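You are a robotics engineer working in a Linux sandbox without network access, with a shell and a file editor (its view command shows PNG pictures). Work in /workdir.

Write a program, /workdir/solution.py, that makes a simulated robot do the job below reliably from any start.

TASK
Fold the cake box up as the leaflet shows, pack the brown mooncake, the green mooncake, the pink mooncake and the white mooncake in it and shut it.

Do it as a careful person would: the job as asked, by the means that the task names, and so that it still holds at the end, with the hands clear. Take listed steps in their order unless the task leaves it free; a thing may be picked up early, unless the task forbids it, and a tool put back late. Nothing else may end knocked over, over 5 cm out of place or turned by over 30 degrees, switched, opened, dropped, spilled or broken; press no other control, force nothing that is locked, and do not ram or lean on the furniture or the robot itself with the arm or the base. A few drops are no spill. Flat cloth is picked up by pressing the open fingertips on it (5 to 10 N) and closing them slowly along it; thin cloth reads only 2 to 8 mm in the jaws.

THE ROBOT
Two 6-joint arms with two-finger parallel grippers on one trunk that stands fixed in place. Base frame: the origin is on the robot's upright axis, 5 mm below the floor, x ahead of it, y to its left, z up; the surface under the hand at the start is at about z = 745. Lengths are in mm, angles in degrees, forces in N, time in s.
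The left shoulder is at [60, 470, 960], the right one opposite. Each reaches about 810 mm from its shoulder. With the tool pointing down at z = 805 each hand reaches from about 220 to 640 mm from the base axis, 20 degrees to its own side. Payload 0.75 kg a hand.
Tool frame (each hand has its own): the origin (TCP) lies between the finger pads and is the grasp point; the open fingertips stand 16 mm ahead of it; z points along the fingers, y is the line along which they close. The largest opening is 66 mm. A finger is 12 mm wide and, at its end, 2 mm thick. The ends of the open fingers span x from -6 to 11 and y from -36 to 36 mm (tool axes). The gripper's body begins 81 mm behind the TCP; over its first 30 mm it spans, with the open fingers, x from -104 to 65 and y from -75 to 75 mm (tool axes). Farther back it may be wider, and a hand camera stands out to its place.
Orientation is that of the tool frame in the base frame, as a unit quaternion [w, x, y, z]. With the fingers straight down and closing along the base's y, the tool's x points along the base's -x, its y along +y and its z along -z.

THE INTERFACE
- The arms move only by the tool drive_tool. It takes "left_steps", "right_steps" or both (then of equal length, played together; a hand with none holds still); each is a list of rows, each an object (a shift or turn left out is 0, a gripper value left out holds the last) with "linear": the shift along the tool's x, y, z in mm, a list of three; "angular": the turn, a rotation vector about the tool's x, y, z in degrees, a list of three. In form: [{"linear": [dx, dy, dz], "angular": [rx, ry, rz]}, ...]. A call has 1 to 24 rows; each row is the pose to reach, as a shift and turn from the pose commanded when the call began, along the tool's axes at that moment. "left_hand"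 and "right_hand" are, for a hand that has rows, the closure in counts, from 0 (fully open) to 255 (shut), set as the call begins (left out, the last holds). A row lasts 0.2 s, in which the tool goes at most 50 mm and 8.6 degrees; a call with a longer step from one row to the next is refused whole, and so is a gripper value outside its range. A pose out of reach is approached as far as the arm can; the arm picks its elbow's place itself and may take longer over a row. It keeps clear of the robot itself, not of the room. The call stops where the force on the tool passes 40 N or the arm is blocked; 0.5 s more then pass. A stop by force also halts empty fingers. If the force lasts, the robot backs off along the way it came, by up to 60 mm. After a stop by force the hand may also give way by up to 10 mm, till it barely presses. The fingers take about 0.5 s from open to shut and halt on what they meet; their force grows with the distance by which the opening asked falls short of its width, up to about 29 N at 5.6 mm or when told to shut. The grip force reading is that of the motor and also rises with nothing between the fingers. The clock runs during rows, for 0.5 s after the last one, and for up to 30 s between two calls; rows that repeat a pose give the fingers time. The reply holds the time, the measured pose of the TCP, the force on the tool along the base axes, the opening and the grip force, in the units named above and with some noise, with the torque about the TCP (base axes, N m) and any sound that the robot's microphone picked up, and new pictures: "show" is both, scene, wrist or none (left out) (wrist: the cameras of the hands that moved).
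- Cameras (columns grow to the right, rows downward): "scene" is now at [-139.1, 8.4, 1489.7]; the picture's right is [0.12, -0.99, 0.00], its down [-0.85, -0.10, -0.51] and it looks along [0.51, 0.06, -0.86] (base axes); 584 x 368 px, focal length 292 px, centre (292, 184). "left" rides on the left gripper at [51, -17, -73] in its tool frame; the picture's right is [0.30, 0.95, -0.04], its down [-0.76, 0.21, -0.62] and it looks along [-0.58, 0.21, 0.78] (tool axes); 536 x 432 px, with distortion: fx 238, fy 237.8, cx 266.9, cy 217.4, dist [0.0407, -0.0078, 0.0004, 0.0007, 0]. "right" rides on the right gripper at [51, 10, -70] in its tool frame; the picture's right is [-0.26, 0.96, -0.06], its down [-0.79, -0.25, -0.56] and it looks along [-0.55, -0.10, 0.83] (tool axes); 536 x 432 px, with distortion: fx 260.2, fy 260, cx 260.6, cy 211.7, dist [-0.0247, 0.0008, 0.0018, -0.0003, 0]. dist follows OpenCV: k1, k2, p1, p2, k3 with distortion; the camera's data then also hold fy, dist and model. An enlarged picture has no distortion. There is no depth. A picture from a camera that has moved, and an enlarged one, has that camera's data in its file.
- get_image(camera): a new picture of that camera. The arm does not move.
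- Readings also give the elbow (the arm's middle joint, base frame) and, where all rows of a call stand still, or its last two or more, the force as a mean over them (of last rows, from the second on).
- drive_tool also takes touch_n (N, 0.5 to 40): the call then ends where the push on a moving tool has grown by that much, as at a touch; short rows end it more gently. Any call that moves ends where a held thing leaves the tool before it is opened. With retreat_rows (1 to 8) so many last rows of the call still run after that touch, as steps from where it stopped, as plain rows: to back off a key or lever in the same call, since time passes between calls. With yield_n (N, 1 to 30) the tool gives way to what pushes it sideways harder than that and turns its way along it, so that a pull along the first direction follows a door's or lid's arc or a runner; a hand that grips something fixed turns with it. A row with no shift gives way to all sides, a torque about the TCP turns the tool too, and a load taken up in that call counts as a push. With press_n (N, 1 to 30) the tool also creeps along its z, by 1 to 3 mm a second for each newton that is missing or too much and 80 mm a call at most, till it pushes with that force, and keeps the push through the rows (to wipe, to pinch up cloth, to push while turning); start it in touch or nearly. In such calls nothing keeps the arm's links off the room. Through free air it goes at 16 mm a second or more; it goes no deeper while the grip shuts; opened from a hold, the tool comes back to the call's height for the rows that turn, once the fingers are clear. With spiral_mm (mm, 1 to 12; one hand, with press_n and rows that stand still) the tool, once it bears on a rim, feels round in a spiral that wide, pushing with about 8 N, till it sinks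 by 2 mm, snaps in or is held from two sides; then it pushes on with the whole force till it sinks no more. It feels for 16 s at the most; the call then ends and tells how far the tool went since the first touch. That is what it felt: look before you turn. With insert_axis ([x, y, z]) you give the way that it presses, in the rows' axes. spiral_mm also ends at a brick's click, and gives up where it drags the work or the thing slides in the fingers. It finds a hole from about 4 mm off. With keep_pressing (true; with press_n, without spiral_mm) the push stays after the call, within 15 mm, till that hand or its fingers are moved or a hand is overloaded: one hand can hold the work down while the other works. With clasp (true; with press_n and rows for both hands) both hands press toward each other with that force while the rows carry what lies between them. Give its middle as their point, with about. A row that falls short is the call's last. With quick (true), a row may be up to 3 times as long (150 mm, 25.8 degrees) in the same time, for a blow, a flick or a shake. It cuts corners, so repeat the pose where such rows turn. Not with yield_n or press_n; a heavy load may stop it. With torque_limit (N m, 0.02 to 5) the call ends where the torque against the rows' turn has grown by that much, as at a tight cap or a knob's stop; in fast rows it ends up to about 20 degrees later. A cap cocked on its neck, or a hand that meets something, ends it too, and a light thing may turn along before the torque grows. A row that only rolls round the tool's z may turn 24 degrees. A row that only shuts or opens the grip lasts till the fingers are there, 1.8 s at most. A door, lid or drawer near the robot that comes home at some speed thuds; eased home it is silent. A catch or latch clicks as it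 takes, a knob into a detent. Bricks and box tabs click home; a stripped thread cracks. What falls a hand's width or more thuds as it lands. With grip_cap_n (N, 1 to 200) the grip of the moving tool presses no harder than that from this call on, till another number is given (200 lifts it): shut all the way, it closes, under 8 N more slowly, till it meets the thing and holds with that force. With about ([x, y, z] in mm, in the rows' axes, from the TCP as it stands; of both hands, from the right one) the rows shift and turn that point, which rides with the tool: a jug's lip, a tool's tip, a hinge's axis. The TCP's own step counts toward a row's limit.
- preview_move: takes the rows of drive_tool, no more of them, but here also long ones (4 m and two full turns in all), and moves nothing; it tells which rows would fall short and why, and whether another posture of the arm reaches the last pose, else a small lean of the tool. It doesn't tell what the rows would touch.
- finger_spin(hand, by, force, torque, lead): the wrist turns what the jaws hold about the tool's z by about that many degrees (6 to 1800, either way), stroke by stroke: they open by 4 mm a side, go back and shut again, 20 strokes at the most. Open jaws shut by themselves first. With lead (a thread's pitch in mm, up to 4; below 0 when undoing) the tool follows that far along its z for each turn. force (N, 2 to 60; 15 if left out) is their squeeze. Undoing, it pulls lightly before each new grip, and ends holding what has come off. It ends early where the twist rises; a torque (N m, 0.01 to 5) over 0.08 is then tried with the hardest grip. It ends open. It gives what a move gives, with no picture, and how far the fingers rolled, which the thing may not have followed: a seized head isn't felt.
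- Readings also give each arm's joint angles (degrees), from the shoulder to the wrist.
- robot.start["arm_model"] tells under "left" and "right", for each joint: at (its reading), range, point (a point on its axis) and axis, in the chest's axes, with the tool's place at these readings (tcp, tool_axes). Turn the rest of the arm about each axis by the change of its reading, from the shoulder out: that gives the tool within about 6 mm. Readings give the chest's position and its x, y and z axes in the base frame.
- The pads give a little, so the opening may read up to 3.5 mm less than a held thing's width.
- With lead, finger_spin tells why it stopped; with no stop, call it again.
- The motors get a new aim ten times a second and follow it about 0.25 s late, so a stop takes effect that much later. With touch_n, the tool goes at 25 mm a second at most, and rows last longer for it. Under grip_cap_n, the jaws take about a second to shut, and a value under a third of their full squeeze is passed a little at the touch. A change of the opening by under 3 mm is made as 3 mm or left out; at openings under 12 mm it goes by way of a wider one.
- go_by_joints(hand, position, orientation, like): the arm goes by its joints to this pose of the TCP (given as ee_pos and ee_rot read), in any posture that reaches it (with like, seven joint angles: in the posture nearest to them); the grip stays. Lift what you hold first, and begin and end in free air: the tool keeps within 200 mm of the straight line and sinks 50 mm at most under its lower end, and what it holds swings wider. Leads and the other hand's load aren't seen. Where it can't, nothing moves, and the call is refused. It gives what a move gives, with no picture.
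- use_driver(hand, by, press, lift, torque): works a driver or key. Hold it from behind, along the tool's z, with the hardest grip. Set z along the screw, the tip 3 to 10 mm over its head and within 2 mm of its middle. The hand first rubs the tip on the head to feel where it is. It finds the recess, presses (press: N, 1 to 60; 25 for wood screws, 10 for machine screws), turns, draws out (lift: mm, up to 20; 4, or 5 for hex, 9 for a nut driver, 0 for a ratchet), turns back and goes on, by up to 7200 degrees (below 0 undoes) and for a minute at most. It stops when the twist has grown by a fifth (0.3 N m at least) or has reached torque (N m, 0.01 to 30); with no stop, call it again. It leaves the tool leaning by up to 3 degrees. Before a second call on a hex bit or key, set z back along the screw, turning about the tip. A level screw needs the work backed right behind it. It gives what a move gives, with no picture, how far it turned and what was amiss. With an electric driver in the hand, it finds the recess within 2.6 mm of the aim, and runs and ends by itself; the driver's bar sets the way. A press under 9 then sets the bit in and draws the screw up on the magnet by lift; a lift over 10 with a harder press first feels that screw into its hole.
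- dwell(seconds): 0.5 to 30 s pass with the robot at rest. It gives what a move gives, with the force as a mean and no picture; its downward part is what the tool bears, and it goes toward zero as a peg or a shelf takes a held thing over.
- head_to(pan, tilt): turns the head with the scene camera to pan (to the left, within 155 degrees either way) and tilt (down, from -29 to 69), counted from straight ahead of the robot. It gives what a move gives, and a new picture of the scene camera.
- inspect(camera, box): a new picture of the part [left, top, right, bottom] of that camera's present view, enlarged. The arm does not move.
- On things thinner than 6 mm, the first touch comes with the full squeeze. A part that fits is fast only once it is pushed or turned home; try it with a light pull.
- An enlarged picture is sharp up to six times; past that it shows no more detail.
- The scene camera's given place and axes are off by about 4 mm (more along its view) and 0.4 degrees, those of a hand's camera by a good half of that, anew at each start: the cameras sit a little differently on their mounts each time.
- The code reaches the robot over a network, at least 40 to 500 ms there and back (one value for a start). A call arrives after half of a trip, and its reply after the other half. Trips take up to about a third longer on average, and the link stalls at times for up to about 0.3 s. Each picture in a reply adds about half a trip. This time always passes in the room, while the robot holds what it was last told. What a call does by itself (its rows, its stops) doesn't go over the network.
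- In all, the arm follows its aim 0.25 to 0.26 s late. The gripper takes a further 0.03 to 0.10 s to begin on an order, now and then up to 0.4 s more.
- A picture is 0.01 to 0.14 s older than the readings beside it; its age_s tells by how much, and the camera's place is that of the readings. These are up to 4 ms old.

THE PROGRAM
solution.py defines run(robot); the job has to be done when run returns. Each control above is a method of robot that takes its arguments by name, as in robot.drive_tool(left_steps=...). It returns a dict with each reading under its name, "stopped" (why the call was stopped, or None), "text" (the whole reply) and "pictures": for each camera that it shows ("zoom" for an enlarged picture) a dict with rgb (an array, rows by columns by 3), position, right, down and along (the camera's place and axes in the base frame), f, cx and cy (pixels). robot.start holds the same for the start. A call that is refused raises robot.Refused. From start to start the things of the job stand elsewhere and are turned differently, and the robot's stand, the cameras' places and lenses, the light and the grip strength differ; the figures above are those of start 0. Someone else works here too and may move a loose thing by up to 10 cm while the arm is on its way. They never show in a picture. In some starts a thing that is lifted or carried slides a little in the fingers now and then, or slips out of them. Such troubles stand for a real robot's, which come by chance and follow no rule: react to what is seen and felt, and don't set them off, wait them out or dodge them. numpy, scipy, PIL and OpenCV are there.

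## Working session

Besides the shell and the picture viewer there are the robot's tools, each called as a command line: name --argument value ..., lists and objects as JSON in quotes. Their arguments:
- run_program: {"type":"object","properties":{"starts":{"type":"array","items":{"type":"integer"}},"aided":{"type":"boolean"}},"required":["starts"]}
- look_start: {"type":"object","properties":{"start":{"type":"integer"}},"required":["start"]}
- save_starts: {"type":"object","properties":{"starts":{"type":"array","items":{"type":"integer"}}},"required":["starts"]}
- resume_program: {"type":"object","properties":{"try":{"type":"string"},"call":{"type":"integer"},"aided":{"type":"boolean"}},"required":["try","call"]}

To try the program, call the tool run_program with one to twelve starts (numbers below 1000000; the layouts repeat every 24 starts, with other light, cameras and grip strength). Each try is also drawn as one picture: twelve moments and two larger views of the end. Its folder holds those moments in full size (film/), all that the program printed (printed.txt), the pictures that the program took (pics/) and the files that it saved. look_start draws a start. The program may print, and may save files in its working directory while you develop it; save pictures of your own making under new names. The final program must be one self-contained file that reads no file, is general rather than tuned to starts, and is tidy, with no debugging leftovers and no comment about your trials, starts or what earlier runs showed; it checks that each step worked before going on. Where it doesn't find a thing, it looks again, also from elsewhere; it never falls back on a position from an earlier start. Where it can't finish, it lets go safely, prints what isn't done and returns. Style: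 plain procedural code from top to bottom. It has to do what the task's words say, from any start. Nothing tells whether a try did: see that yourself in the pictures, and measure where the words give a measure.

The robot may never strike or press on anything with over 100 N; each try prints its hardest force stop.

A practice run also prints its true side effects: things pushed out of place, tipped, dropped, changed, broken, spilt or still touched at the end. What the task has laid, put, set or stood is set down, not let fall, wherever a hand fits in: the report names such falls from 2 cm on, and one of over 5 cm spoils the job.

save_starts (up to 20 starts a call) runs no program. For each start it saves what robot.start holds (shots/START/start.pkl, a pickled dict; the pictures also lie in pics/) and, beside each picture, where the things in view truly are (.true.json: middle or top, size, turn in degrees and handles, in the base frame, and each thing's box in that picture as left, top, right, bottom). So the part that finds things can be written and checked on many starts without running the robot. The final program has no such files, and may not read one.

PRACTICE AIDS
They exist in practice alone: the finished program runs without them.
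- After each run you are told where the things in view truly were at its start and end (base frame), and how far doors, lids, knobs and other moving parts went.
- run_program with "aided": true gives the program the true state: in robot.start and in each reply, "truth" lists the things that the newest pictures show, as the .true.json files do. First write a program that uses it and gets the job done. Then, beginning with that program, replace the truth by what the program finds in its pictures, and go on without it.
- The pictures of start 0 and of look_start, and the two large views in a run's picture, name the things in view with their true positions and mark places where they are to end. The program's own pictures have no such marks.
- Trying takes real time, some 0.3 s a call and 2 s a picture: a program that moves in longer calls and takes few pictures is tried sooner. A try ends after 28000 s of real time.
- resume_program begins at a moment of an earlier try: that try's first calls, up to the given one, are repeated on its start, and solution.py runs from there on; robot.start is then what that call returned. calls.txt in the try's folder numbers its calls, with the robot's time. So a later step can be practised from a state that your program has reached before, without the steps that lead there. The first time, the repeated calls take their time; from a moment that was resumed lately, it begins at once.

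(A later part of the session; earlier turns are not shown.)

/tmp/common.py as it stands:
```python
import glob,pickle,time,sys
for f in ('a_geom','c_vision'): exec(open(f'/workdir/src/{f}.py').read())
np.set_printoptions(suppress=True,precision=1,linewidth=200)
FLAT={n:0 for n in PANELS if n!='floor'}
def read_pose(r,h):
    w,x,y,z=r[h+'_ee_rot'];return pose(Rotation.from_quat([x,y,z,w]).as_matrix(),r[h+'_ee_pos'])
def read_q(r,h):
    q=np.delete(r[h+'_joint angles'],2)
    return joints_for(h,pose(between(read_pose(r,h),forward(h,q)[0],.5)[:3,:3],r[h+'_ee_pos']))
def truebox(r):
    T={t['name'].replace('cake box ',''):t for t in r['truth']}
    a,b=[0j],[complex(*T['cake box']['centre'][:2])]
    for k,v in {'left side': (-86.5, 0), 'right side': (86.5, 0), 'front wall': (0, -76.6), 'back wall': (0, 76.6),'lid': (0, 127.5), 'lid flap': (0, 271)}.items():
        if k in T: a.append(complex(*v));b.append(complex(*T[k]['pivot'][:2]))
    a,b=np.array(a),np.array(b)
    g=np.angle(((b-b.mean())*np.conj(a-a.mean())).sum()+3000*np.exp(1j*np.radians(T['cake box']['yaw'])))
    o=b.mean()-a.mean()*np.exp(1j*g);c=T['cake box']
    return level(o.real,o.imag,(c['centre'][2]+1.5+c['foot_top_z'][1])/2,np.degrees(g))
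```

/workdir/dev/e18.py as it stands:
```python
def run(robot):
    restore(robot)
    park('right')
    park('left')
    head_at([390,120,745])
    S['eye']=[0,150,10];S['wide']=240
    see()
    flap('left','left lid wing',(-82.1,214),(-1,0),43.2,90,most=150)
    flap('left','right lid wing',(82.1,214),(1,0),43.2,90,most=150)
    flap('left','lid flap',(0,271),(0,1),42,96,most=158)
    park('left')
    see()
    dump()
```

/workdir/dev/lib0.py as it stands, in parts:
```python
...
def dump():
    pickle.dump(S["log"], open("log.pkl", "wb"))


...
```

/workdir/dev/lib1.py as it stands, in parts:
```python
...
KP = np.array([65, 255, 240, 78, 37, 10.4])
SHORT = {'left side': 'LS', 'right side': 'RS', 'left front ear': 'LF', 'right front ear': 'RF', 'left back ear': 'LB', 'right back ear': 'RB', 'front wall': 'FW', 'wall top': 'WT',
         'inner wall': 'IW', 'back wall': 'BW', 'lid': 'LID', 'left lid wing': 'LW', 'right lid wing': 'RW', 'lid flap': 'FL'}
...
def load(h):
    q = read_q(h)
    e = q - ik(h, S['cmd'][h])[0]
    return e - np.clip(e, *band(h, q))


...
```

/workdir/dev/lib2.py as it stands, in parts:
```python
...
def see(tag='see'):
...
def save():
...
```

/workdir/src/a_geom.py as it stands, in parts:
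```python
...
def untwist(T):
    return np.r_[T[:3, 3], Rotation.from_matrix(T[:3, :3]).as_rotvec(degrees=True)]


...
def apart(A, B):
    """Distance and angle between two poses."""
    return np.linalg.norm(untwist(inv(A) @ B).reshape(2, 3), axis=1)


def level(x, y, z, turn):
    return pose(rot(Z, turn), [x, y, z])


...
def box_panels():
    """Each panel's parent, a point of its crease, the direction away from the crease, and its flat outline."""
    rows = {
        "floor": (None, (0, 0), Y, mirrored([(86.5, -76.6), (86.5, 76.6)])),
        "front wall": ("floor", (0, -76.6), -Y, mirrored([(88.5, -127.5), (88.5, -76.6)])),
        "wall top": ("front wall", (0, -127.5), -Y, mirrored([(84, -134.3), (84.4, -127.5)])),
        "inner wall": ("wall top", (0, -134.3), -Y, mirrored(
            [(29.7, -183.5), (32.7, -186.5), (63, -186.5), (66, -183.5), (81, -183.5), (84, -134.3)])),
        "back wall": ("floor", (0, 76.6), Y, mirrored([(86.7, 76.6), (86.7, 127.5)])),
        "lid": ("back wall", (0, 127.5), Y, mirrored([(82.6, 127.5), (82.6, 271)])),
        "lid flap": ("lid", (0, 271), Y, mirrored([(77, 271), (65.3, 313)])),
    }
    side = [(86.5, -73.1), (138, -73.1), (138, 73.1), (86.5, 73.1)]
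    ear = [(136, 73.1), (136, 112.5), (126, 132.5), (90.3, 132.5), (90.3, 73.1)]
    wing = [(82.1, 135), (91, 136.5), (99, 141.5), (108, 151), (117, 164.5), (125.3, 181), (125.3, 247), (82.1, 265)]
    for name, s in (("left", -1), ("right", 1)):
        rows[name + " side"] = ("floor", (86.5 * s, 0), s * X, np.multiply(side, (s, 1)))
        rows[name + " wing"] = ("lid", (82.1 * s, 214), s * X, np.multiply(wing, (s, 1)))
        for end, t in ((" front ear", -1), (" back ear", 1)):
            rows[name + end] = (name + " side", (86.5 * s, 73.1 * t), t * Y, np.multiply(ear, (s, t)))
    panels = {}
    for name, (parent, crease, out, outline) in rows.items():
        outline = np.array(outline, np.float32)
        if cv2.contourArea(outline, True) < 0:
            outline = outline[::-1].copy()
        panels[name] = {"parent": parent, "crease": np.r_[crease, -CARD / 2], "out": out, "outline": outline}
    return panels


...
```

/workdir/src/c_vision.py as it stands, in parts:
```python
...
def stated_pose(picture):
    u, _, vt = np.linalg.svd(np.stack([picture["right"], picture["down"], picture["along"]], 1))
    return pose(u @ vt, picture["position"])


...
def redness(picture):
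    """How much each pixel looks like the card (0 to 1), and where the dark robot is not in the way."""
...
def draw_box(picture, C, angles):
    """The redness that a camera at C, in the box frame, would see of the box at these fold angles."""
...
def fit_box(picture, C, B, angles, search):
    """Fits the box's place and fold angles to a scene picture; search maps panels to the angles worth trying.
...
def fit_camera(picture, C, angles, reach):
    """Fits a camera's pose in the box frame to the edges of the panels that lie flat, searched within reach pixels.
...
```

```bash
cd /workdir && cat > /tmp/u1.py <<'E'
exec(open('/tmp/common.py').read())
SH={'left side': 'LS', 'right side': 'RS', 'left front ear': 'LF', 'right front ear': 'RF', 'left back ear': 'LB', 'right back ear': 'RB', 'front wall': 'FW', 'wall top': 'WT','inner wall': 'IW', 'back wall': 'BW', 'lid': 'LID', 'left wing': 'LW', 'right wing': 'RW', 'lid flap': 'FL'}
rng=np.random.default_rng(0)
ang=dict(FLAT);T={}
def box(T,n):
    a,b=[0j],[complex(*T['cake box']['centre'][:2])]
    for k,v in {'left side': (-86.5, 0), 'right side': (86.5, 0), 'front wall': (0, -76.6), 'back wall': (0, 76.6)}.items():
        if k in T and T[k]['n']==n: a.append(complex(*v));b.append(complex(*T[k]['pivot'][:2]))
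    a,b=np.array(a),np.array(b)
    g=np.angle(((b-b.mean())*np.conj(a-a.mean())).sum()+3000*np.exp(1j*np.radians(T['cake box']['yaw'])))
    o=b.mean()-a.mean()*np.exp(1j*g)
    return level(o.real,o.imag,743.8,np.degrees(g))
data=[]
for run,hi in ((33,165),(35,261),(36,294),(41,314),(42,337),(43,366),(44,525),(48,565),(50,602)):
    for l in pickle.load(open(f'/workdir/runs/{run:03d}_start13/log.pkl','rb')):
        if not l or l['n']>hi: continue
        for t in l['r'].get('truth') or []:
            k=t['name'].replace('cake box ','').replace('lid wing','wing');T[k]=dict(t,n=l['n'])
            if k in ang: ang[k]=t['now']
        if 'lid' in T and T['back wall']['n']!=l['n'] and T['lid']['n']==l['n']:
            ang['back wall']=np.degrees(np.arctan2(T["lid"]["pivot"][2] - T["cake box"]["centre"][2], np.linalg.norm(np.subtract(T["lid"]["pivot"], T["cake box"]["centre"])[:2]) - 76.6))
        if l['tag']=='see': data.append((run,l['n'],l['pics']['zoom'],box(T,l['n']),dict(ang)))
pickle.dump(data,open('/tmp/see.pkl','wb'))
err=np.eye(4);last=None
for run,n,pic,B,a in data:
    a={k:(v if abs(v)>1.5 else 0) for k,v in a.items()}
    C=stated_pose(pic)
    if last is None or apart(last,C)[1]>.5:
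        f=fit_camera(pic,inv(B)@C,a,15); print('cam',f is not None)
        if f: err=inv(C)@B@f[0]
    last=C
    g={k:(v+rng.normal()*3 if v else 0) for k,v in a.items()}
    t=time.time()
    B2,a2,m=fit_box(pic,C@err,B@level(8,-6,0,2),g,{})
    print(run,n,'%.1fs m%.2f'%(time.time()-t,m),untwist(inv(B)@B2)[[0,1,5]],' '.join(f'{SH[k]}{a[k]:.0f}{a2[k]-a[k]:+.0f}' for k in a if a[k]))
E
python3 /tmp/u1.py
```

```text
cam True
33 81 0.4s m0.06 [ 0.7 -0.3  0.1] LS87-0 LF-11-0 LB-11+1 RS13-3
33 108 0.4s m0.06 [ 0.6 -0.4  0.1] LS86-1 LF-11+0 LB-11+0 RS42+12
33 118 0.4s m0.05 [ 0.7 -0.1 -0.1] LS86-0 LF-11-0 LB-11+0 RS61+1
33 138 0.5s m0.06 [ 0.4 -0.1  0.2] LS86-5 LF-11+1 LB-11+1 RS79-0
33 158 0.5s m0.05 [ 0.5 -0.3  0.2] LS86-0 LF-11-0 LB-11+1 RS86+1 RB-4-0
33 165 0.4s m0.05 [ 0.9 -0.3  0. ] LS86-0 LF-11-0 LB-11+1 RS85+2 RB-4-0
35 179 0.5s m0.05 [ 1.4 -0.5  0.3] LS86-1 LF-11-1 LB-11+0 RS85+2 RB-4-0
35 192 0.5s m0.05 [ 1.2 -0.3  0.3] LS86-1 LF-11-0 LB-11+0 RS85+1 RB-4+0
35 211 0.5s m0.05 [1. 0. 0.] LS83-1 LF82+0 LB-11+1 RS85+1 RB-4-1
35 226 0.5s m0.06 [ 1.  -0.1  0.3] LS83+1 LF82+1 LB-11+1 RS79+1 RF87+0 RB-4-1
35 246 0.5s m0.07 [ 1.  -0.   0.3] LS84+4 LF82+2 LB88-1 RS79+1 RF87+0 RB-4-0
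35 261 0.6s m0.06 [ 0.6 -0.2  0.1] LS84+0 LF82+1 LB88+0 RS77+1 RF87+1 RB92-0
36 294 0.7s m0.07 [ 1.   0.5 -0.1] WT24-16 IW40+16 LS84-1 LF81+7 LB88-3 RS77+2 RF87-1 RB92+1
41 300 0.8s m0.11 [ 1.4 -1.8  0.2] WT24-21 IW40+25 LS84-6 LF81+0 LB88+10 RS77+3 RF87-0 RB92+5
41 314 0.7s m0.04 [ 1.3  2.4 -0.2] FW83-2 WT24-0 IW40+3 LS82-1 LF88+18 LB88+0 RS77+2 RF88-1 RB92-3
42 337 0.7s m0.05 [1.2 0.1 0.2] FW90+1 WT55-1 IW120-0 LS88+1 LF90+2 LB84+0 RS88-0 RF90+8 RB92-1
43 366 0.7s m0.39 [ 1.3  7.3 -0.1] FW90+1 WT82+2 IW98+3 LS89-1 LF90-1 LB84-5 RS89+3 RF90+2 RB92+21
cam True
44 372 0.7s m0.06 [ 0.6 -0.1  0.1] FW90+2 WT82+8 IW98+2 LS89-2 LF90-1 LB84-1 RS89+2 RF90+2 RB92-0
44 400 0.7s m0.04 [ 0.5  0.4 -0.1] FW90+2 WT82+1 IW98-2 LS89-1 LW53+1 LF90+5 LB84+0 RS89+2 RF90+4 RB92+0
44 421 0.7s m0.04 [ 0.2 -0.1 -0.2] FW90+2 WT82+2 IW98-5 LS89-1 LW92-2 LF90-3 LB84-0 RS89+2 RF90-3 RB92-1
44 433 0.7s m0.05 [ 0.4 -0.3  0.1] FW90+2 WT82+6 IW98+4 LS89-1 LW92-1 LF90+4 LB84-0 RS89+2 RW5-2 RF90-0 RB92+0
44 477 0.8s m0.05 [ 0.4 -0.4 -0.2] FW90+2 WT82+5 IW98-2 LS89-1 LW92-2 LF90-2 LB84-1 RS89+2 RW61+2 RF90+0 RB92-1
44 497 0.7s m0.05 [ 0.8 -0.3 -0.1] FW90+2 WT82+8 IW98-1 LS89-1 LW92-1 LF90-3 LB84-6 RS89+2 RW90+2 RF90-2 RB92-0
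44 525 0.8s m0.05 [ 0.3  0.2 -0.3] FW90+1 WT82-2 IW98-0 FL54+1 LS89+5 LW92-1 LF90+2 LB84+0 RS89+1 RW90+2 RF90+2 RB92+1
48 548 0.9s m0.04 [ 0.2 -0.2  0. ] FW90+2 WT82+3 IW98-6 BW24-1 FL55+0 LS89-2 LW92-1 LF90+5 LB84-1 RS89+2 RW90+1 RF90+6 RB92+0
48 565 0.8s m0.07 [0.1 4.3 0.4] FW90-2 WT82-8 IW98-1 BW90+5 LID56-4 FL55+4 LS89+4 LW92-7 LF90-2 LB90-3 RS89+2 RW90-2 RF90-2 RB92-5
50 573 0.8s m0.10 [ 0.3  0.4 -0.5] FW90+1 WT82+5 IW98-2 BW90+1 LID58+0 FL59+4 LS89-1 LW92-3 LF90+8 LB90-2 RS89+5 RW90-1 RF90+2 RB92-0
50 594 0.8s m0.11 [ 0.6  1.  -0.5] FW90+0 WT82+6 IW98+6 BW88+2 LID94-3 FL86-10 LS89-2 LW92+3 LF90+6 LB89+4 RS89+5 RW89-1 RF90-3 RB90-2
50 600 0.8s m0.15 [ 0.8 -1.  -0.7] FW90+5 WT82+13 IW98+9 BW88-1 LID94-1 FL86-10 LS89-2 LW92-10 LF90+3 LB89+3 RS89+5 RW89+3 RF90+3 RB90+6
50 602 0.8s m0.11 [ 0.7  0.6 -0.5] FW90+1 WT82+3 IW98+8 BW88+1 LID94-2 FL86+4 LS89-2 LW92+3 LF90-3 LB89+2 RS89+3 RW89-2 RF90+1 RB90-2
```

```bash
cd /workdir && cat > /tmp/u2.py <<'E'
exec(open('/tmp/common.py').read())
from PIL import Image
data=pickle.load(open('/tmp/see.pkl','rb'))
rng=np.random.default_rng(0)
err=np.eye(4);last=None;prev=dict(FLAT);ims=[]
for run,n,pic,B,a in data:
    a={k:(v if abs(v)>1.5 else 0) for k,v in a.items()}
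    C=stated_pose(pic)
    if last is None or apart(last,C)[1]>.5:
        f=fit_camera(pic,inv(B)@C,a,15)
        if f: err=inv(C)@B@f[0]
    last=C
    ch=[k for k in a if abs(a[k]-prev[k])>8]
    t=time.time()
    B2,a2,m=fit_box(pic,C@err,B@level(3,-3,0,1),prev,{k:np.arange(-24 if 'ear' in k else 0,112,4.) for k in ch})
    print(run,n,'%.1fs m%.2f'%(time.time()-t,m),untwist(inv(B)@B2)[[0,1,5]],' '.join(f'{k} {a[k]:.0f}{a2[k]-a[k]:+.0f}' for k in ch))
    prev=a
    if n in (138,366,565):
        card,clear=redness(pic);d=draw_box(pic,inv(B2)@C@err,a2)
        ims.append(np.hstack([pic['rgb'],np.uint8(255*np.dstack([card,d,1-clear]))]))
Image.fromarray(np.vstack(ims)).save('/tmp/a.png')
E
python3 /tmp/u2.py
```

```text
33 81 1.3s m0.10 [13.4  0.3  2.9] left side 87-43 left front ear -11+5 left back ear -11+11 right side 13+76
33 108 0.6s m0.06 [ 0.5 -0.4  0.1] right side 42+12
33 118 0.6s m0.05 [ 0.8 -0.1 -0.1] right side 61+2
33 138 0.6s m0.05 [ 0.7 -0.1  0.3] right side 79+0
33 158 0.4s m0.05 [ 0.8 -0.2  0.1] 
33 165 0.5s m0.05 [ 0.9 -0.3  0. ] 
35 179 0.5s m0.05 [ 1.4 -0.3  0.3] 
35 192 0.5s m0.05 [ 1.1 -0.3  0.3] 
35 211 0.8s m0.06 [ 1.1 -0.   0. ] left front ear 82+0
35 226 0.7s m0.06 [1.2 0.1 0.3] right front ear 87+0
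35 246 0.8s m0.06 [ 0.9 -0.   0.2] left back ear 88+0
35 261 0.8s m0.06 [ 0.6 -0.2  0.1] right back ear 92+0
36 294 1.2s m0.09 [ 1.1  9.4 -0.2] wall top 24+10 inner wall 40-25
41 300 0.7s m0.08 [ 1.3  0.1 -0.2] 
41 314 0.9s m0.11 [ 1.4 19.4 -0.5] front wall 83-24
42 337 1.4s m0.06 [ 1.3  2.8 -0.2] wall top 55+16 inner wall 120-79 right side 88-0
43 366 1.2s m0.39 [ 1.2  7.8 -0.2] wall top 82-46 inner wall 98-70
44 372 0.6s m0.06 [ 0.5 -0.1  0.1] 
44 400 0.9s m0.04 [ 0.3  0.3 -0.1] left wing 53+1
44 421 0.9s m0.04 [ 0.2  0.  -0.2] left wing 92-1
44 433 0.7s m0.05 [ 0.5 -0.4  0. ] 
44 477 1.1s m0.05 [ 0.2 -0.5 -0.3] right wing 61+2
44 497 1.0s m0.05 [ 0.6 -0.3 -0.2] right wing 90+2
44 525 1.0s m0.04 [ 0.5 -0.4 -0.3] lid flap 54-1
48 548 1.1s m0.10 [-1.  -1.3 -5.2] back wall 24-12
48 565 1.3s m0.13 [  6.6 -12.   -8.4] back wall 90-11 lid 56+12
50 573 0.8s m0.10 [ 0.4  0.5 -0.4] 
50 594 1.2s m0.11 [ 0.6 -0.5 -0.5] lid 94+7 lid flap 86-26
50 600 0.8s m0.11 [ 0.8  1.6 -0.4] 
50 602 0.7s m0.11 [ 0.8  0.8 -0.6] 
```

View /tmp/a.png

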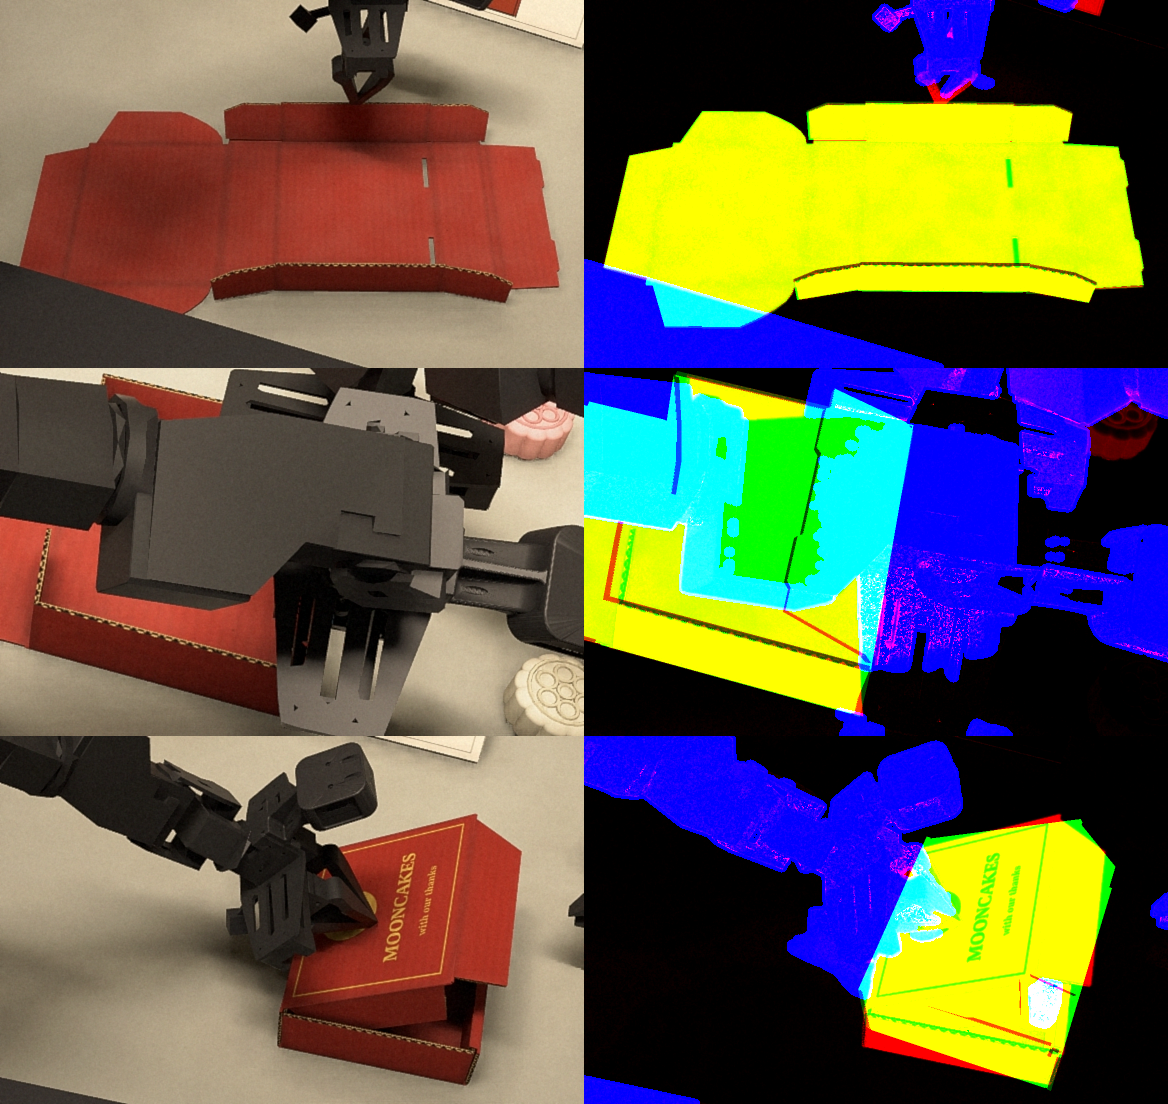

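```bash
cd /workdir && for r in 041 042 043 048 050; do echo == $r; cat runs/${r}_start13/report.txt | sed -E 's/(LB|RB|LF|RF)-?[0-9]+\?? //g' | cut -c1-200 | head -32; done
```

```text
== 041
299 hold     LS84 RS77 WT24 IW40 | box 1,-1,-2 y-1 t0 | l -15.6,26.3,0.3 e -0.6,1.3,-0.1 g0/13 F -1.1,1.4,15.6
300 see      LS84 RS77 WT24 IW40 | box 1,-1,-2 y-1 t0 | l -15.6,26.3,0.3 e -0.6,1.3,-0.1 g0/13 F -1.1,1.4,15.6
305 in       LS84 RS77 WT24 IW40 | box 0,-0,-2 y-1 t0 | r 21.3,-110.0,23.7 e -0.7,-2.6,-1.1 g66/0 F -0.7,-0.8,-3.0
307 a45      LS84 RS77 FW28 WT24 IW40 | box 0,2,-2 y-1 t0 | r 23.6,-100.4,49.8 e 1.6,-11.5,-6.5 g66/0 F -2.6,-6.0,-1.9
309 a90      LS82 RS77 FW87 WT24 IW40 | box 1,3,-2 y0 t0 | r 25.4,-58.4,76.8 e 3.4,2.4,6.3 g66/0 F 0.3,-2.5,-1.5
311 settle   LS82 RS77 FW89 WT24 IW40 | box 1,3,-2 y0 t0 | r 25.2,-57.3,76.1 e 3.2,1.9,6.6 g65/0 F 2.7,0.2,1.0
313 settle   LS82 RS77 FW83 WT24 IW40 | box 1,3,-2 y0 t0 | r 17.2,-59.5,60.7 e -4.8,-0.4,-8.8 g66/0 F 0.5,-1.9,0.8
314 see      LS82 RS77 FW83 WT24 IW40 | box 1,3,-2 y0 t0 | r 17.2,-59.5,60.7 e -4.8,-0.4,-8.8 g66/0 F 0.5,-1.9,0.8
316 down     LS82 RS77 FW79 WT27 IW44 | box 0,0,-2 y0 t0 | r 22.2,-63.8,53.2 e 0.2,-4.6,-2.3 g66/0 F -0.6,-0.7,-3.1
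318 g52 49   LS82 RS77 FW80 WT30 IW47 | box 0,0,-2 y0 t0 | r 23.5,-67.2,49.0 e 1.5,-4.6,-2.0 g52/0 F -0.8,-2.3,0.4
320 g48 55   LS82 RS78 FW81 WT31 IW60 | box 0,0,-2 y0 t0 | r 23.6,-68.0,43.4 e 1.6,-5.4,-4.1 g49/3 F 5.4,4.9,8.1
322 g46 54   LS82 RS80 FW87 WT33 IW63 | box 0,0,-2 y0 t0 | r 24.0,-64.4,42.6 e 2.0,-2.8,2.6 g47/2 F 2.0,1.3,7.7
324 g42 43   LS82 RS83 FW92 WT34 IW66 | box 0,0,-2 y0 t0 | r 24.6,-60.3,44.4 e 2.6,2.0,13.4 g42/0 F -0.4,-1.0,12.1
326 g35 28   LS83 RS85 FW91 WT28 IW80 | box 0,0,-2 y0 t0 | r 24.9,-59.6,43.0 e 2.9,5.6,18.1 g35/2 F 0.1,0.2,12.2
328 g28 20   LS86 RS86 FW88 WT47 IW100 | box 0,0,-2 y0 t0 | r 21.5,-65.5,25.8 e -0.5,2.2,4.1 g26/2 F 1.2,1.5,4.4
330 g19 14   LS87 RS87 FW89 WT50 IW110 | box 0,0,-2 y0 t0 | r 20.8,-68.5,22.3 e -1.2,1.6,3.5 g20/3 F 1.5,1.7,3.3
332 g11 9    LS88 RS88 FW90 WT56 IW120 | box 0,0,-2 y0 t0 | r 20.5,-72.2,19.9 e -1.5,0.9,1.4 g11/4 F 1.7,2.0,1.4
334 see      LS88 RS88 FW90 WT55 IW120 | box -2,-3,-2 y0 t0 | l -26.1,40.4,22.6 e -9.7,13.3,-67.4 g0/13 F -0.2,0.3,2.8
== 042
317 down     LS82 RS77 FW79 WT27 IW44 | box 0,0,-2 y0 t0 | r 22.2,-64.1,52.9 e 0.2,-4.9,-2.6 g66/0 F -1.7,-2.0,-1.0
319 g52 49   LS82 RS77 FW80 WT30 IW46 | box 0,0,-2 y0 t0 | r 24.2,-66.8,50.2 e 2.2,-4.2,-0.8 g52/0 F -0.6,-1.8,-1.1
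321 g48 55   LS82 RS78 FW80 WT33 IW59 | box 0,0,-2 y0 t0 | r 23.6,-68.3,43.3 e 1.6,-5.7,-4.1 g49/3 F 4.3,3.3,9.5
323 g46 55   LS82 RS81 FW86 WT35 IW62 | box 0,0,-2 y0 t0 | r 24.1,-64.3,42.7 e 2.1,-2.7,2.7 g47/2 F 0.7,-0.5,11.7
325 g42 43   LS82 RS84 FW92 WT35 IW64 | box 0,0,-2 y0 t0 | r 24.8,-60.1,44.1 e 2.8,2.3,13.1 g42/0 F -0.7,-1.5,13.1
327 g35 29   LS83 RS86 FW91 WT30 IW77 | box 0,0,-2 y0 t0 | r 24.9,-59.2,43.5 e 2.9,6.1,18.6 g36/3 F 0.6,0.8,11.8
329 g28 21   LS85 RS86 FW88 WT43 IW99 | box 0,0,-2 y0 t0 | r 21.6,-64.3,27.5 e -0.4,3.4,5.8 g29/1 F 1.3,1.6,5.0
331 g19 13   LS86 RS87 FW89 WT48 IW110 | box 0,0,-2 y0 t0 | r 21.4,-68.0,24.2 e -0.6,2.1,5.4 g20/4 F 0.3,0.3,4.9
333 g11 9    LS87 RS87 FW90 WT54 IW119 | box 0,0,-2 y0 t0 | r 21.0,-71.6,20.8 e -1.0,1.5,2.3 g12/6 F 1.3,1.5,3.1
337 see      LS88 RS88 FW90 WT55 IW120 | box -4,-3,-2 y0 t0 | l -21.5,32.0,85.5 e -5.0,4.9,-4.5 g0/13 F 0.0,0.0,0.0
342 over 45  LS88 RS88 FW90 WT55 IW120 | box 1,-1,-2 y0 t0 | l -64.2,-70.5,62.1 e 0.8,0.5,-0.9 g0/13 F 0.2,-0.5,-3.7
344 f2 21    LS88 RS88 FW90 WT55 IW120 | box 1,-1,-2 y0 t0 | l -64.1,-69.2,54.7 e 0.9,1.8,1.7 g0/13 F 0.1,0.4,1.7
346 f6 23    LS88 RS88 FW90 WT56 IW120 | box 1,-1,-2 y0 t0 | l -64.0,-69.7,54.5 e 1.0,1.3,1.5 g0/13 F 0.1,0.3,6.0
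348 f10 23   LS88 RS88 FW90 WT57 IW119 | box 1,-1,-2 y0 t0 | l -64.0,-69.3,54.4 e 1.0,1.7,1.4 g0/13 F 0.1,0.3,10.5
350 f14 23   LS88 RS88 FW90 WT69 IW109 | box 1,-2,-2 y0 t0 | l -64.3,-68.6,53.2 e 0.7,2.4,0.2 g0/12 F -0.4,1.0,16.5
353 f18 23   LS88 RS88 FW90 WT70 IW107 | box 1,-2,-2 y0 t0 | l -64.2,-69.1,53.3 e 0.8,1.9,0.3 g0/13 F -0.7,1.6,22.7
354 held     LS88 RS88 FW90 WT70 IW107 | box 1,-2,-2 y0 t0 | l -64.1,-69.1,53.3 e 0.9,1.9,0.3 g0/12 F -0.8,1.7,22.7
356 up       LS88 RS88 FW90 WT68 IW108 | box 1,-1,-2 y0 t0 | l -64.5,-69.2,59.5 e 0.5,1.8,-3.5 g0/13 F 0.1,-0.2,-1.1
359 open     LS88 RS88 FW88 WT55 IW100 | box 2,-10,-2 y0 t0 | r 22.3,-73.8,12.0 e -2.7,-3.1,-6.5 g30/0 F -0.1,0.1,-0.1
361 see      LS88 RS88 FW88 WT55 IW100 | box 2,-10,-2 y0 t0 | r 22.3,-73.8,12.0 e -2.7,-3.1,-6.5 g30/1 F -0.1,0.1,-0.1
== 043
343 over 46  LS88 RS88 FW90 WT55 IW120 | box 1,-1,-2 y0 t0 | l -65.3,-70.4,61.3 e -0.3,0.6,-1.7 g0/13 F 0.2,-0.5,-4.2
346 squeeze  LS88 RS88 FW90 WT59 IW120 BW-1 | box 1,-1,-1 y0 t1 | r 20.8,-74.6,12.3 e -4.2,-4.0,-6.2 g9/9 F -0.0,-0.0,0.0
348 f6 8.6   LS88 RS88 FW90 WT60 IW120 | box 1,-1,-2 y0 t0 | l -65.1,-69.8,54.0 e -0.1,1.2,1.0 g0/13 F 0.3,-0.6,7.2
350 f10 8.6  LS88 RS88 FW90 WT60 IW119 | box 1,-1,-2 y0 t0 | l -65.1,-69.4,53.9 e -0.1,1.6,0.9 g0/13 F 0.4,-0.7,10.1
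352 f14 8.6  LS88 RS88 FW90 WT61 IW119 | box 1,-1,-2 y0 t0 | l -65.1,-69.4,53.8 e -0.1,1.6,0.8 g0/12 F 0.4,-0.7,14.1
354 f18 8.6  LS88 RS88 FW90 WT61 IW118 | box 1,-1,-2 y0 t0 | l -65.1,-69.3,53.7 e -0.1,1.7,0.7 g0/13 F 0.3,-0.6,18.6
356 f22 8.6  LS88 RS88 FW90 WT64 IW116 | box 1,-1,-2 y0 t0 | l -65.0,-69.3,53.5 e 0.0,1.7,0.5 g0/13 F 0.2,-0.2,22.8
357 held     LS88 RS88 FW90 WT71 IW109 | box 1,-1,-2 y0 t0 | l -65.3,-68.6,53.1 e -0.3,2.4,0.1 g0/13 F -0.2,0.4,23.1
359 open     LS89 RS89 FW90 WT81 IW98 | box 1,-1,-2 y0 t0 | r 22.2,-75.6,10.6 e -2.8,-5.0,-7.9 g20/0 F 0.0,0.0,0.0 heard: click, click
360 held     LS89 RS89 FW90 WT81 IW98 | box 1,-1,-2 y0 t0 | r 22.2,-75.6,10.6 e -2.8,-5.0,-7.9 g20/0 F 0.0,0.0,0.0
362 up       LS89 RS89 FW90 WT82 IW98 | box -0,0,-2 y0 t0 | l -65.2,-69.6,62.8 e -0.2,1.4,-0.2 g0/13 F 0.4,-0.7,-2.2
365 open     LS89 RS89 FW90 WT82 IW98 | box -0,0,-2 y0 t0 | r 22.2,-75.6,10.5 e -2.8,-5.0,-8.0 g30/0 F 0.0,0.0,0.0
366 see      LS89 RS89 FW90 WT82 IW98 | box -0,0,-2 y0 t0 | r 22.2,-75.6,10.5 e -2.8,-5.0,-8.0 g30/0 F 0.0,0.0,0.0
== 048
529 touch    LS89 RS89 FW90 WT82 IW98 LW92 RW90 FL54 | box 0,-0,-2 y0 t0 | r 28.5,-79.7,51.5 e -1.5,-0.7,-0.5 g11/0 F -0.2,-0.2,-1.2
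531 over     LS89 RS89 FW90 WT82 IW98 LW92 RW90 FL54 | box 0,1,-2 y0 t0 | r 30.4,-74.2,50.1 e 0.4,-1.2,-1.9 g11/0 F 0.8,0.9,-1.7
533 brace    LS89 RS89 FW90 WT82 IW98 LW92 RW90 FL54 | box 0,1,-2 y0 t0 | r 30.6,-74.4,45.7 e 0.6,-1.4,-1.3 g13/5 F 1.5,1.7,4.5
536 grip     LS89 RS89 FW90 WT82 IW98 LW92 RW90 FL56 | box 0,1,-2 y0 t0 | l 1.1,285.2,17.2 e 1.1,1.2,1.0 g2/14 F -2.8,1.7,-2.8
538 t25 358  LS89 RS89 FW90 WT82 IW98 BW15? LID11 LW92 RW90 FL56 | box 0,1,-1 y0 t0 | l 1.2,261.0,95.9 e 1.2,1.0,1.6 g2/14 F -1.2,1.6,2.5
540 t50 313  LS89 RS89 FW90 WT82 IW98 BW33? LID15 LW92 RW90 FL58 | box 0,1,-2 y0 t0 | l 1.1,209.3,155.8 e 1.1,2.1,-0.2 g2/15 F 0.4,0.6,-1.6
542 t75 231  LS89 RS89 FW90 WT82 IW98 BW57? LID15 LW92 RW90 FL61 | box 1,2,-2 y0 t0 | l 1.2,138.4,192.7 e 1.2,3.4,1.5 g2/14 F -0.5,1.9,-3.9
543 held     LS89 RS89 FW90 WT82 IW98 BW57? LID15 LW92 RW90 FL61 | box 1,2,-2 y0 t0 | l 1.3,138.2,192.9 e 1.3,3.2,1.7 g2/14 F -0.2,1.3,-1.5
545 back     LS89 RS89 FW90 WT82 IW98 BW28? LID2 LW92 RW90 FL60 | box 1,2,-2 y-1 t0 | l 3.2,248.2,116.5 e 3.2,2.3,0.1 g2/14 F -0.9,0.8,2.9
548 see      LS89 RS89 FW90 WT82 IW98 BW24? LW92 RW90 FL55 | box 1,2,-2 y-1 t0 | l -0.7,249.1,165.6 e -0.7,0.3,-0.7 g24/0 F 0.3,-0.0,-1.9
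551 under    LS89 RS89 FW90 WT82 IW98 BW24? LW92 RW90 FL55 | box -0,0,-2 y-1 t0 | l -20.7,248.5,44.9 e -0.7,0.7,-2.0 g0/17 F 1.8,-1.2,-1.1
553 38,15 325 LS89 RS89 FW90 WT82 IW98 BW45? LID5 LW92 RW90 FL55 | box -0,0,-2 y-1 t0 | l -19.2,197.8,113.0 e 0.8,1.1,-0.5 g0/17 F 0.1,0.0,-0.6
555 55,18 281 LS89? RS89 FW90 WT82 IW98 BW59 LID9 LW92 RW90 FL55 | box -0,0,-1 y-1 t0 | l -18.9,143.9,130.6 e 1.1,3.6,-3.6 g0/17 F 1.3,-0.2,0.4
557 75,22 235 LS89? RS89 FW90 WT82 IW98 BW82 LID9 LW92 RW90 FL55 | box -0,0,-2 y-1 t0 | l -19.3,86.7,131.1 e 0.7,2.8,-1.5 g0/17 F -1.5,2.4,-0.3
559 89,30 184 LS89? RS89 FW90 WT82 IW98 BW90 LID24 LW92 RW90 FL55 | box -0,0,-1 y-1 t0 | l -16.5,47.0,119.0 e 3.5,4.3,-2.6 g0/16 F -0.4,1.6,-3.0
561 89,45 144 LS89? RS89 FW90 WT82 IW98 BW90 LID40 LW92 RW90 FL55 | box -0,0,-2 y-1 t0 | l -16.5,29.2,107.3 e 3.5,4.0,-2.8 g0/17 F -2.1,4.1,-1.3
563 89,60 124 LS89 RS89? FW90 WT82 IW98 BW90 LID58 LW92 RW90 FL55 | box -0,0,-2 y-1 t0 | l -16.4,14.9,91.5 e 3.6,4.2,-2.1 g0/17 F -0.6,2.2,0.2
565 see      LS89 RS89? FW90 WT82 IW98 BW90 LID56 LW92 RW90 FL55 | box -1,-5,-2 y-1 t0 | r 31.5,-135.8,85.1 e 2.0,-0.2,-0.7 g11/0 F 0.9,0.9,-0.8
568 on 156   LS89 RS89? FW90 WT82 IW98 BW90 LID59 LW92 RW90 FL63 | box 0,0,-2 y-1 t0 | r 20.1,-71.8,109.4 e 0.1,-3.4,-3.1 g0/18 F 0.2,-0.5,-5.1
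571 behind   LS89? RS89 FW90 WT82 IW98 BW90 LID59 LW92? RW90 FL64 | box 0,0,-2 y-1 t0 | l 20.4,84.9,38.1 e 0.4,0.9,-1.9 g0/17 F 0.4,-0.4,-0.7
573 88,63,75 LS89? RS89 FW90 WT82 IW98 BW90 LID60 LW92? RW90 FL68 | box 2,3,-2 y1 t0 | r 23.3,-68.8,103.8 e 3.3,-2.2,-0.6 g0/18 F -5.2,-6.1,-6.1
575 87,64,85 LS89? RS89 FW90 WT82 IW98 BW90 LID61 LW92? RW90 FL73 | box 1,3,-2 y0 t0 | r 22.5,-67.4,100.8 e 2.5,-4.4,-0.5 g0/18 F -3.7,-5.9,-0.7
577 86,65,95 LS89? RS89 FW90 WT82 IW98 BW90 LID60 LW92? RW90 FL81 | box 2,3,-2 y1 t0 | r 24.1,-62.7,98.5 e 4.1,-4.0,-0.1 g0/18 F -2.0,-3.7,-1.8
579 86,66,105 LS89? RS89 FW90 WT82 IW98 BW90 LID62 LW92? RW90 FL91 | box 3,3,-2 y1 t0 | r 26.1,-60.0,93.5 e 6.1,-4.1,-0.7 g0/18 F -3.7,-6.5,-1.0
581 86,68,112 LS89? RS89 FW90 WT82 IW98 BW89 LID64 LW92? RW90 FL92 | box 4,3,-2 y2 t0 | r 27.0,-60.2,88.6 e 7.0,-5.7,0.1 g0/18 F 2.5,0.7,-2.2
583 86,72,112 LS89? RS89 FW90 WT82 IW98 BW53 LID34 LW92? RW90 FL92? | box 5,-27,-2 y-2 t0 | r 19.7,-58.2,77.1 e -0.3,-1.3,-2.0 g0/18 F -2.4,-3.0,-3.1
585 86,76,112 LS89? RS89 FW90 WT82 IW98 BW53 LID34 LW92? RW90 FL92? | box 5,-27,-2 y-2 t0 | r 21.1,-60.3,69.2 e 1.1,-1.6,-0.2 g0/18 F -2.9,-3.5,-3.6
587 86,78,110 LS89? RS89 FW90 WT82 IW98 BW53 LID34 LW92? RW90 FL92? | box 5,-27,-2 y-2 t0 | r 21.3,-60.9,64.3 e 1.3,-0.8,-0.3 g0/18 F -0.7,-0.6,-4.3
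589 off      LS89? RS89 FW90 WT82 IW98 BW53 LID34 LW92? RW90 FL92? | box 5,-27,-2 y-2 t0 | r 23.9,-86.6,68.5 e 2.6,-0.7,-0.8 g0/18 F 5.5,6.1,-3.2
591 above    LS89? RS89 FW90 WT82 IW98 BW52 LID34 LW92 RW90 FL92? | box 5,-27,-2 y-2 t0 | r 17.4,-51.1,109.3 e -2.6,-1.1,-0.7 g0/18 F 1.8,2.4,-3.2
593 down     LS89? RS89 FW90 WT82 IW98 BW52 LID34 LW92? RW90 FL92? | box 5,-27,-2 y-2 t0 | r 19.0,-50.6,52.5 e -1.0,-0.6,-0.5 g0/18 F 0.6,0.8,1.4
595 press    LS89? RS89 FW90 WT82 IW98 BW52 LID34 LW92? RW90 FL92? | box 5,-27,-2 y-2 t0 | r 12.3,-58.5,36.5 e -7.7,-8.5,-16.5 g0/18 F 0.7,1.0,-1.0
== 050
569 on 59    LS89 RS89? FW90 WT82 IW98 BW90 LID58 LW92 RW90 FL59 | box -2,0,-2 y-2 t0 | r 21.4,-48.0,114.6 e 1.4,-0.5,0.8 g41/0 F -0.3,-0.4,1.5
572 behind   LS89? RS89 FW90 WT82 IW98 BW90 LID58 LW92 RW90 FL59 | box -2,0,-2 y-2 t0 | l 20.2,84.1,37.7 e 0.2,1.1,-2.3 g0/17 F 3.3,-3.5,-2.5
573 see      LS89? RS89 FW90 WT82 IW98 BW90 LID58 LW92 RW90 FL59 | box -2,0,-2 y-2 t0 | l 20.2,84.1,37.7 e 0.2,1.1,-2.3 g0/17 F 3.3,-3.5,-2.5
575 89,63,75 LS89? RS89 FW90 WT82 IW98 BW90 LID63 LW92? RW90 FL66 | box -2,2,-2 y-2 t0 | l 20.1,83.8,38.3 e 0.1,0.8,-1.7 g0/17 F 0.2,-0.2,-4.5 | r 21.0,-49.1,103.7 e 1.0,-1.4,-1.0 g38/0 F -0.7,-1.1,0.
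577 88,64,90 LS89? RS89 FW90 WT82 IW98 BW90 LID63 LW92? RW90 FL86 | box -2,2,-2 y-2 t0 | l 20.3,83.9,38.6 e 0.3,0.9,-1.4 g0/17 F 1.1,-0.6,-3.8 | r 20.3,-44.6,102.2 e 0.3,-0.2,-0.6 g35/1 F -1.2,-2.1,0.
579 88,66,106 LS89? RS89 FW90 WT82 IW98 BW90 LID66 LW92? RW90 FL102 | box -2,2,-2 y-2 t0 | l 20.4,84.0,38.7 e 0.4,1.0,-1.3 g0/17 F -1.2,2.5,-2.6 | r 20.2,-43.6,96.2 e 0.2,-0.3,-1.1 g30/2 F 0.6,-0.1,-5
581 88,70,108 LS89? RS89 FW90 WT82 IW98 BW90 LID70 LW92? RW90 FL105 | box -2,2,-2 y-2 t0 | l 20.4,84.0,38.8 e 0.4,1.0,-1.2 g0/17 F -1.7,3.1,-2.7 | r 20.2,-45.4,87.8 e 0.2,0.5,-0.8 g30/2 F 0.5,-0.2,-4.
583 88,74,108 LS89? RS89 FW90 WT82 IW98 BW90 LID73 LW92? RW90 FL106 | box -2,2,-2 y-2 t0 | l 20.6,83.5,39.2 e 0.6,0.5,-0.8 g0/17 F 0.1,1.2,-1.4 | r 19.7,-47.7,78.8 e -0.3,0.6,-1.1 g30/1 F -0.1,-0.8,-7
585 88,78,106 LS89? RS89 FW90 WT82 IW98 BW90 LID78 LW92? RW90 FL104 | box -3,2,-2 y-2 t0 | l 20.3,84.0,38.7 e 0.3,1.0,-1.3 g0/17 F -1.2,2.4,-2.7 | r 19.5,-49.6,70.0 e -0.5,0.9,-1.0 g30/1 F -0.8,-1.5,-
587 off      LS89 RS89 FW90 WT82 IW98 BW86 LID80 LW92 RW90 FL93 | box -4,-4,-2 y-3 t0 | r 19.0,-55.1,78.9 e -1.0,-0.8,-1.9 g30/0 F 0.7,0.9,-2.6
589 down     LS89 RS89 FW90 WT82 IW98 BW88 LID93 LW92 RW89 FL87 | box -4,-4,-2 y-3 t0 | r 18.7,-60.3,51.6 e -1.3,-0.1,-1.1 g29/0 F 0.0,0.0,0.4
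591 press    LS89 RS89 FW90 WT82 IW98 BW88 LID93 LW92 RW89 FL86 | box -4,-4,-2 y-3 t0 | r 18.9,-60.0,50.8 e -1.1,0.1,-1.9 g30/0 F 0.3,0.4,7.4
592 held     LS89 RS89 FW90 WT82 IW98 BW88 LID93 LW92 RW89 FL86 | box -4,-4,-2 y-3 t0 | r 19.0,-60.0,50.8 e -1.0,0.1,-1.9 g30/0 F 0.3,0.4,7.3
594 see      LS89 RS89 FW90 WT82 IW98 BW88 LID94 LW92 RW89 FL86 | box -5,-7,-2 y-3 t0 | r 19.2,-60.7,89.0 e 0.2,-0.7,-1.0 g30/0 F -0.0,-0.0,-0.7
600 see      LS89? RS89? FW90? WT82? IW98? BW88? LID94? LW92? RW89? FL86? | box -0,-0,-2 y-3 t0
602 see      LS89? RS89? FW90? WT82? IW98? BW88? LID94? LW92? RW89? FL86? | box 0,0,-2 y-3 t0
```

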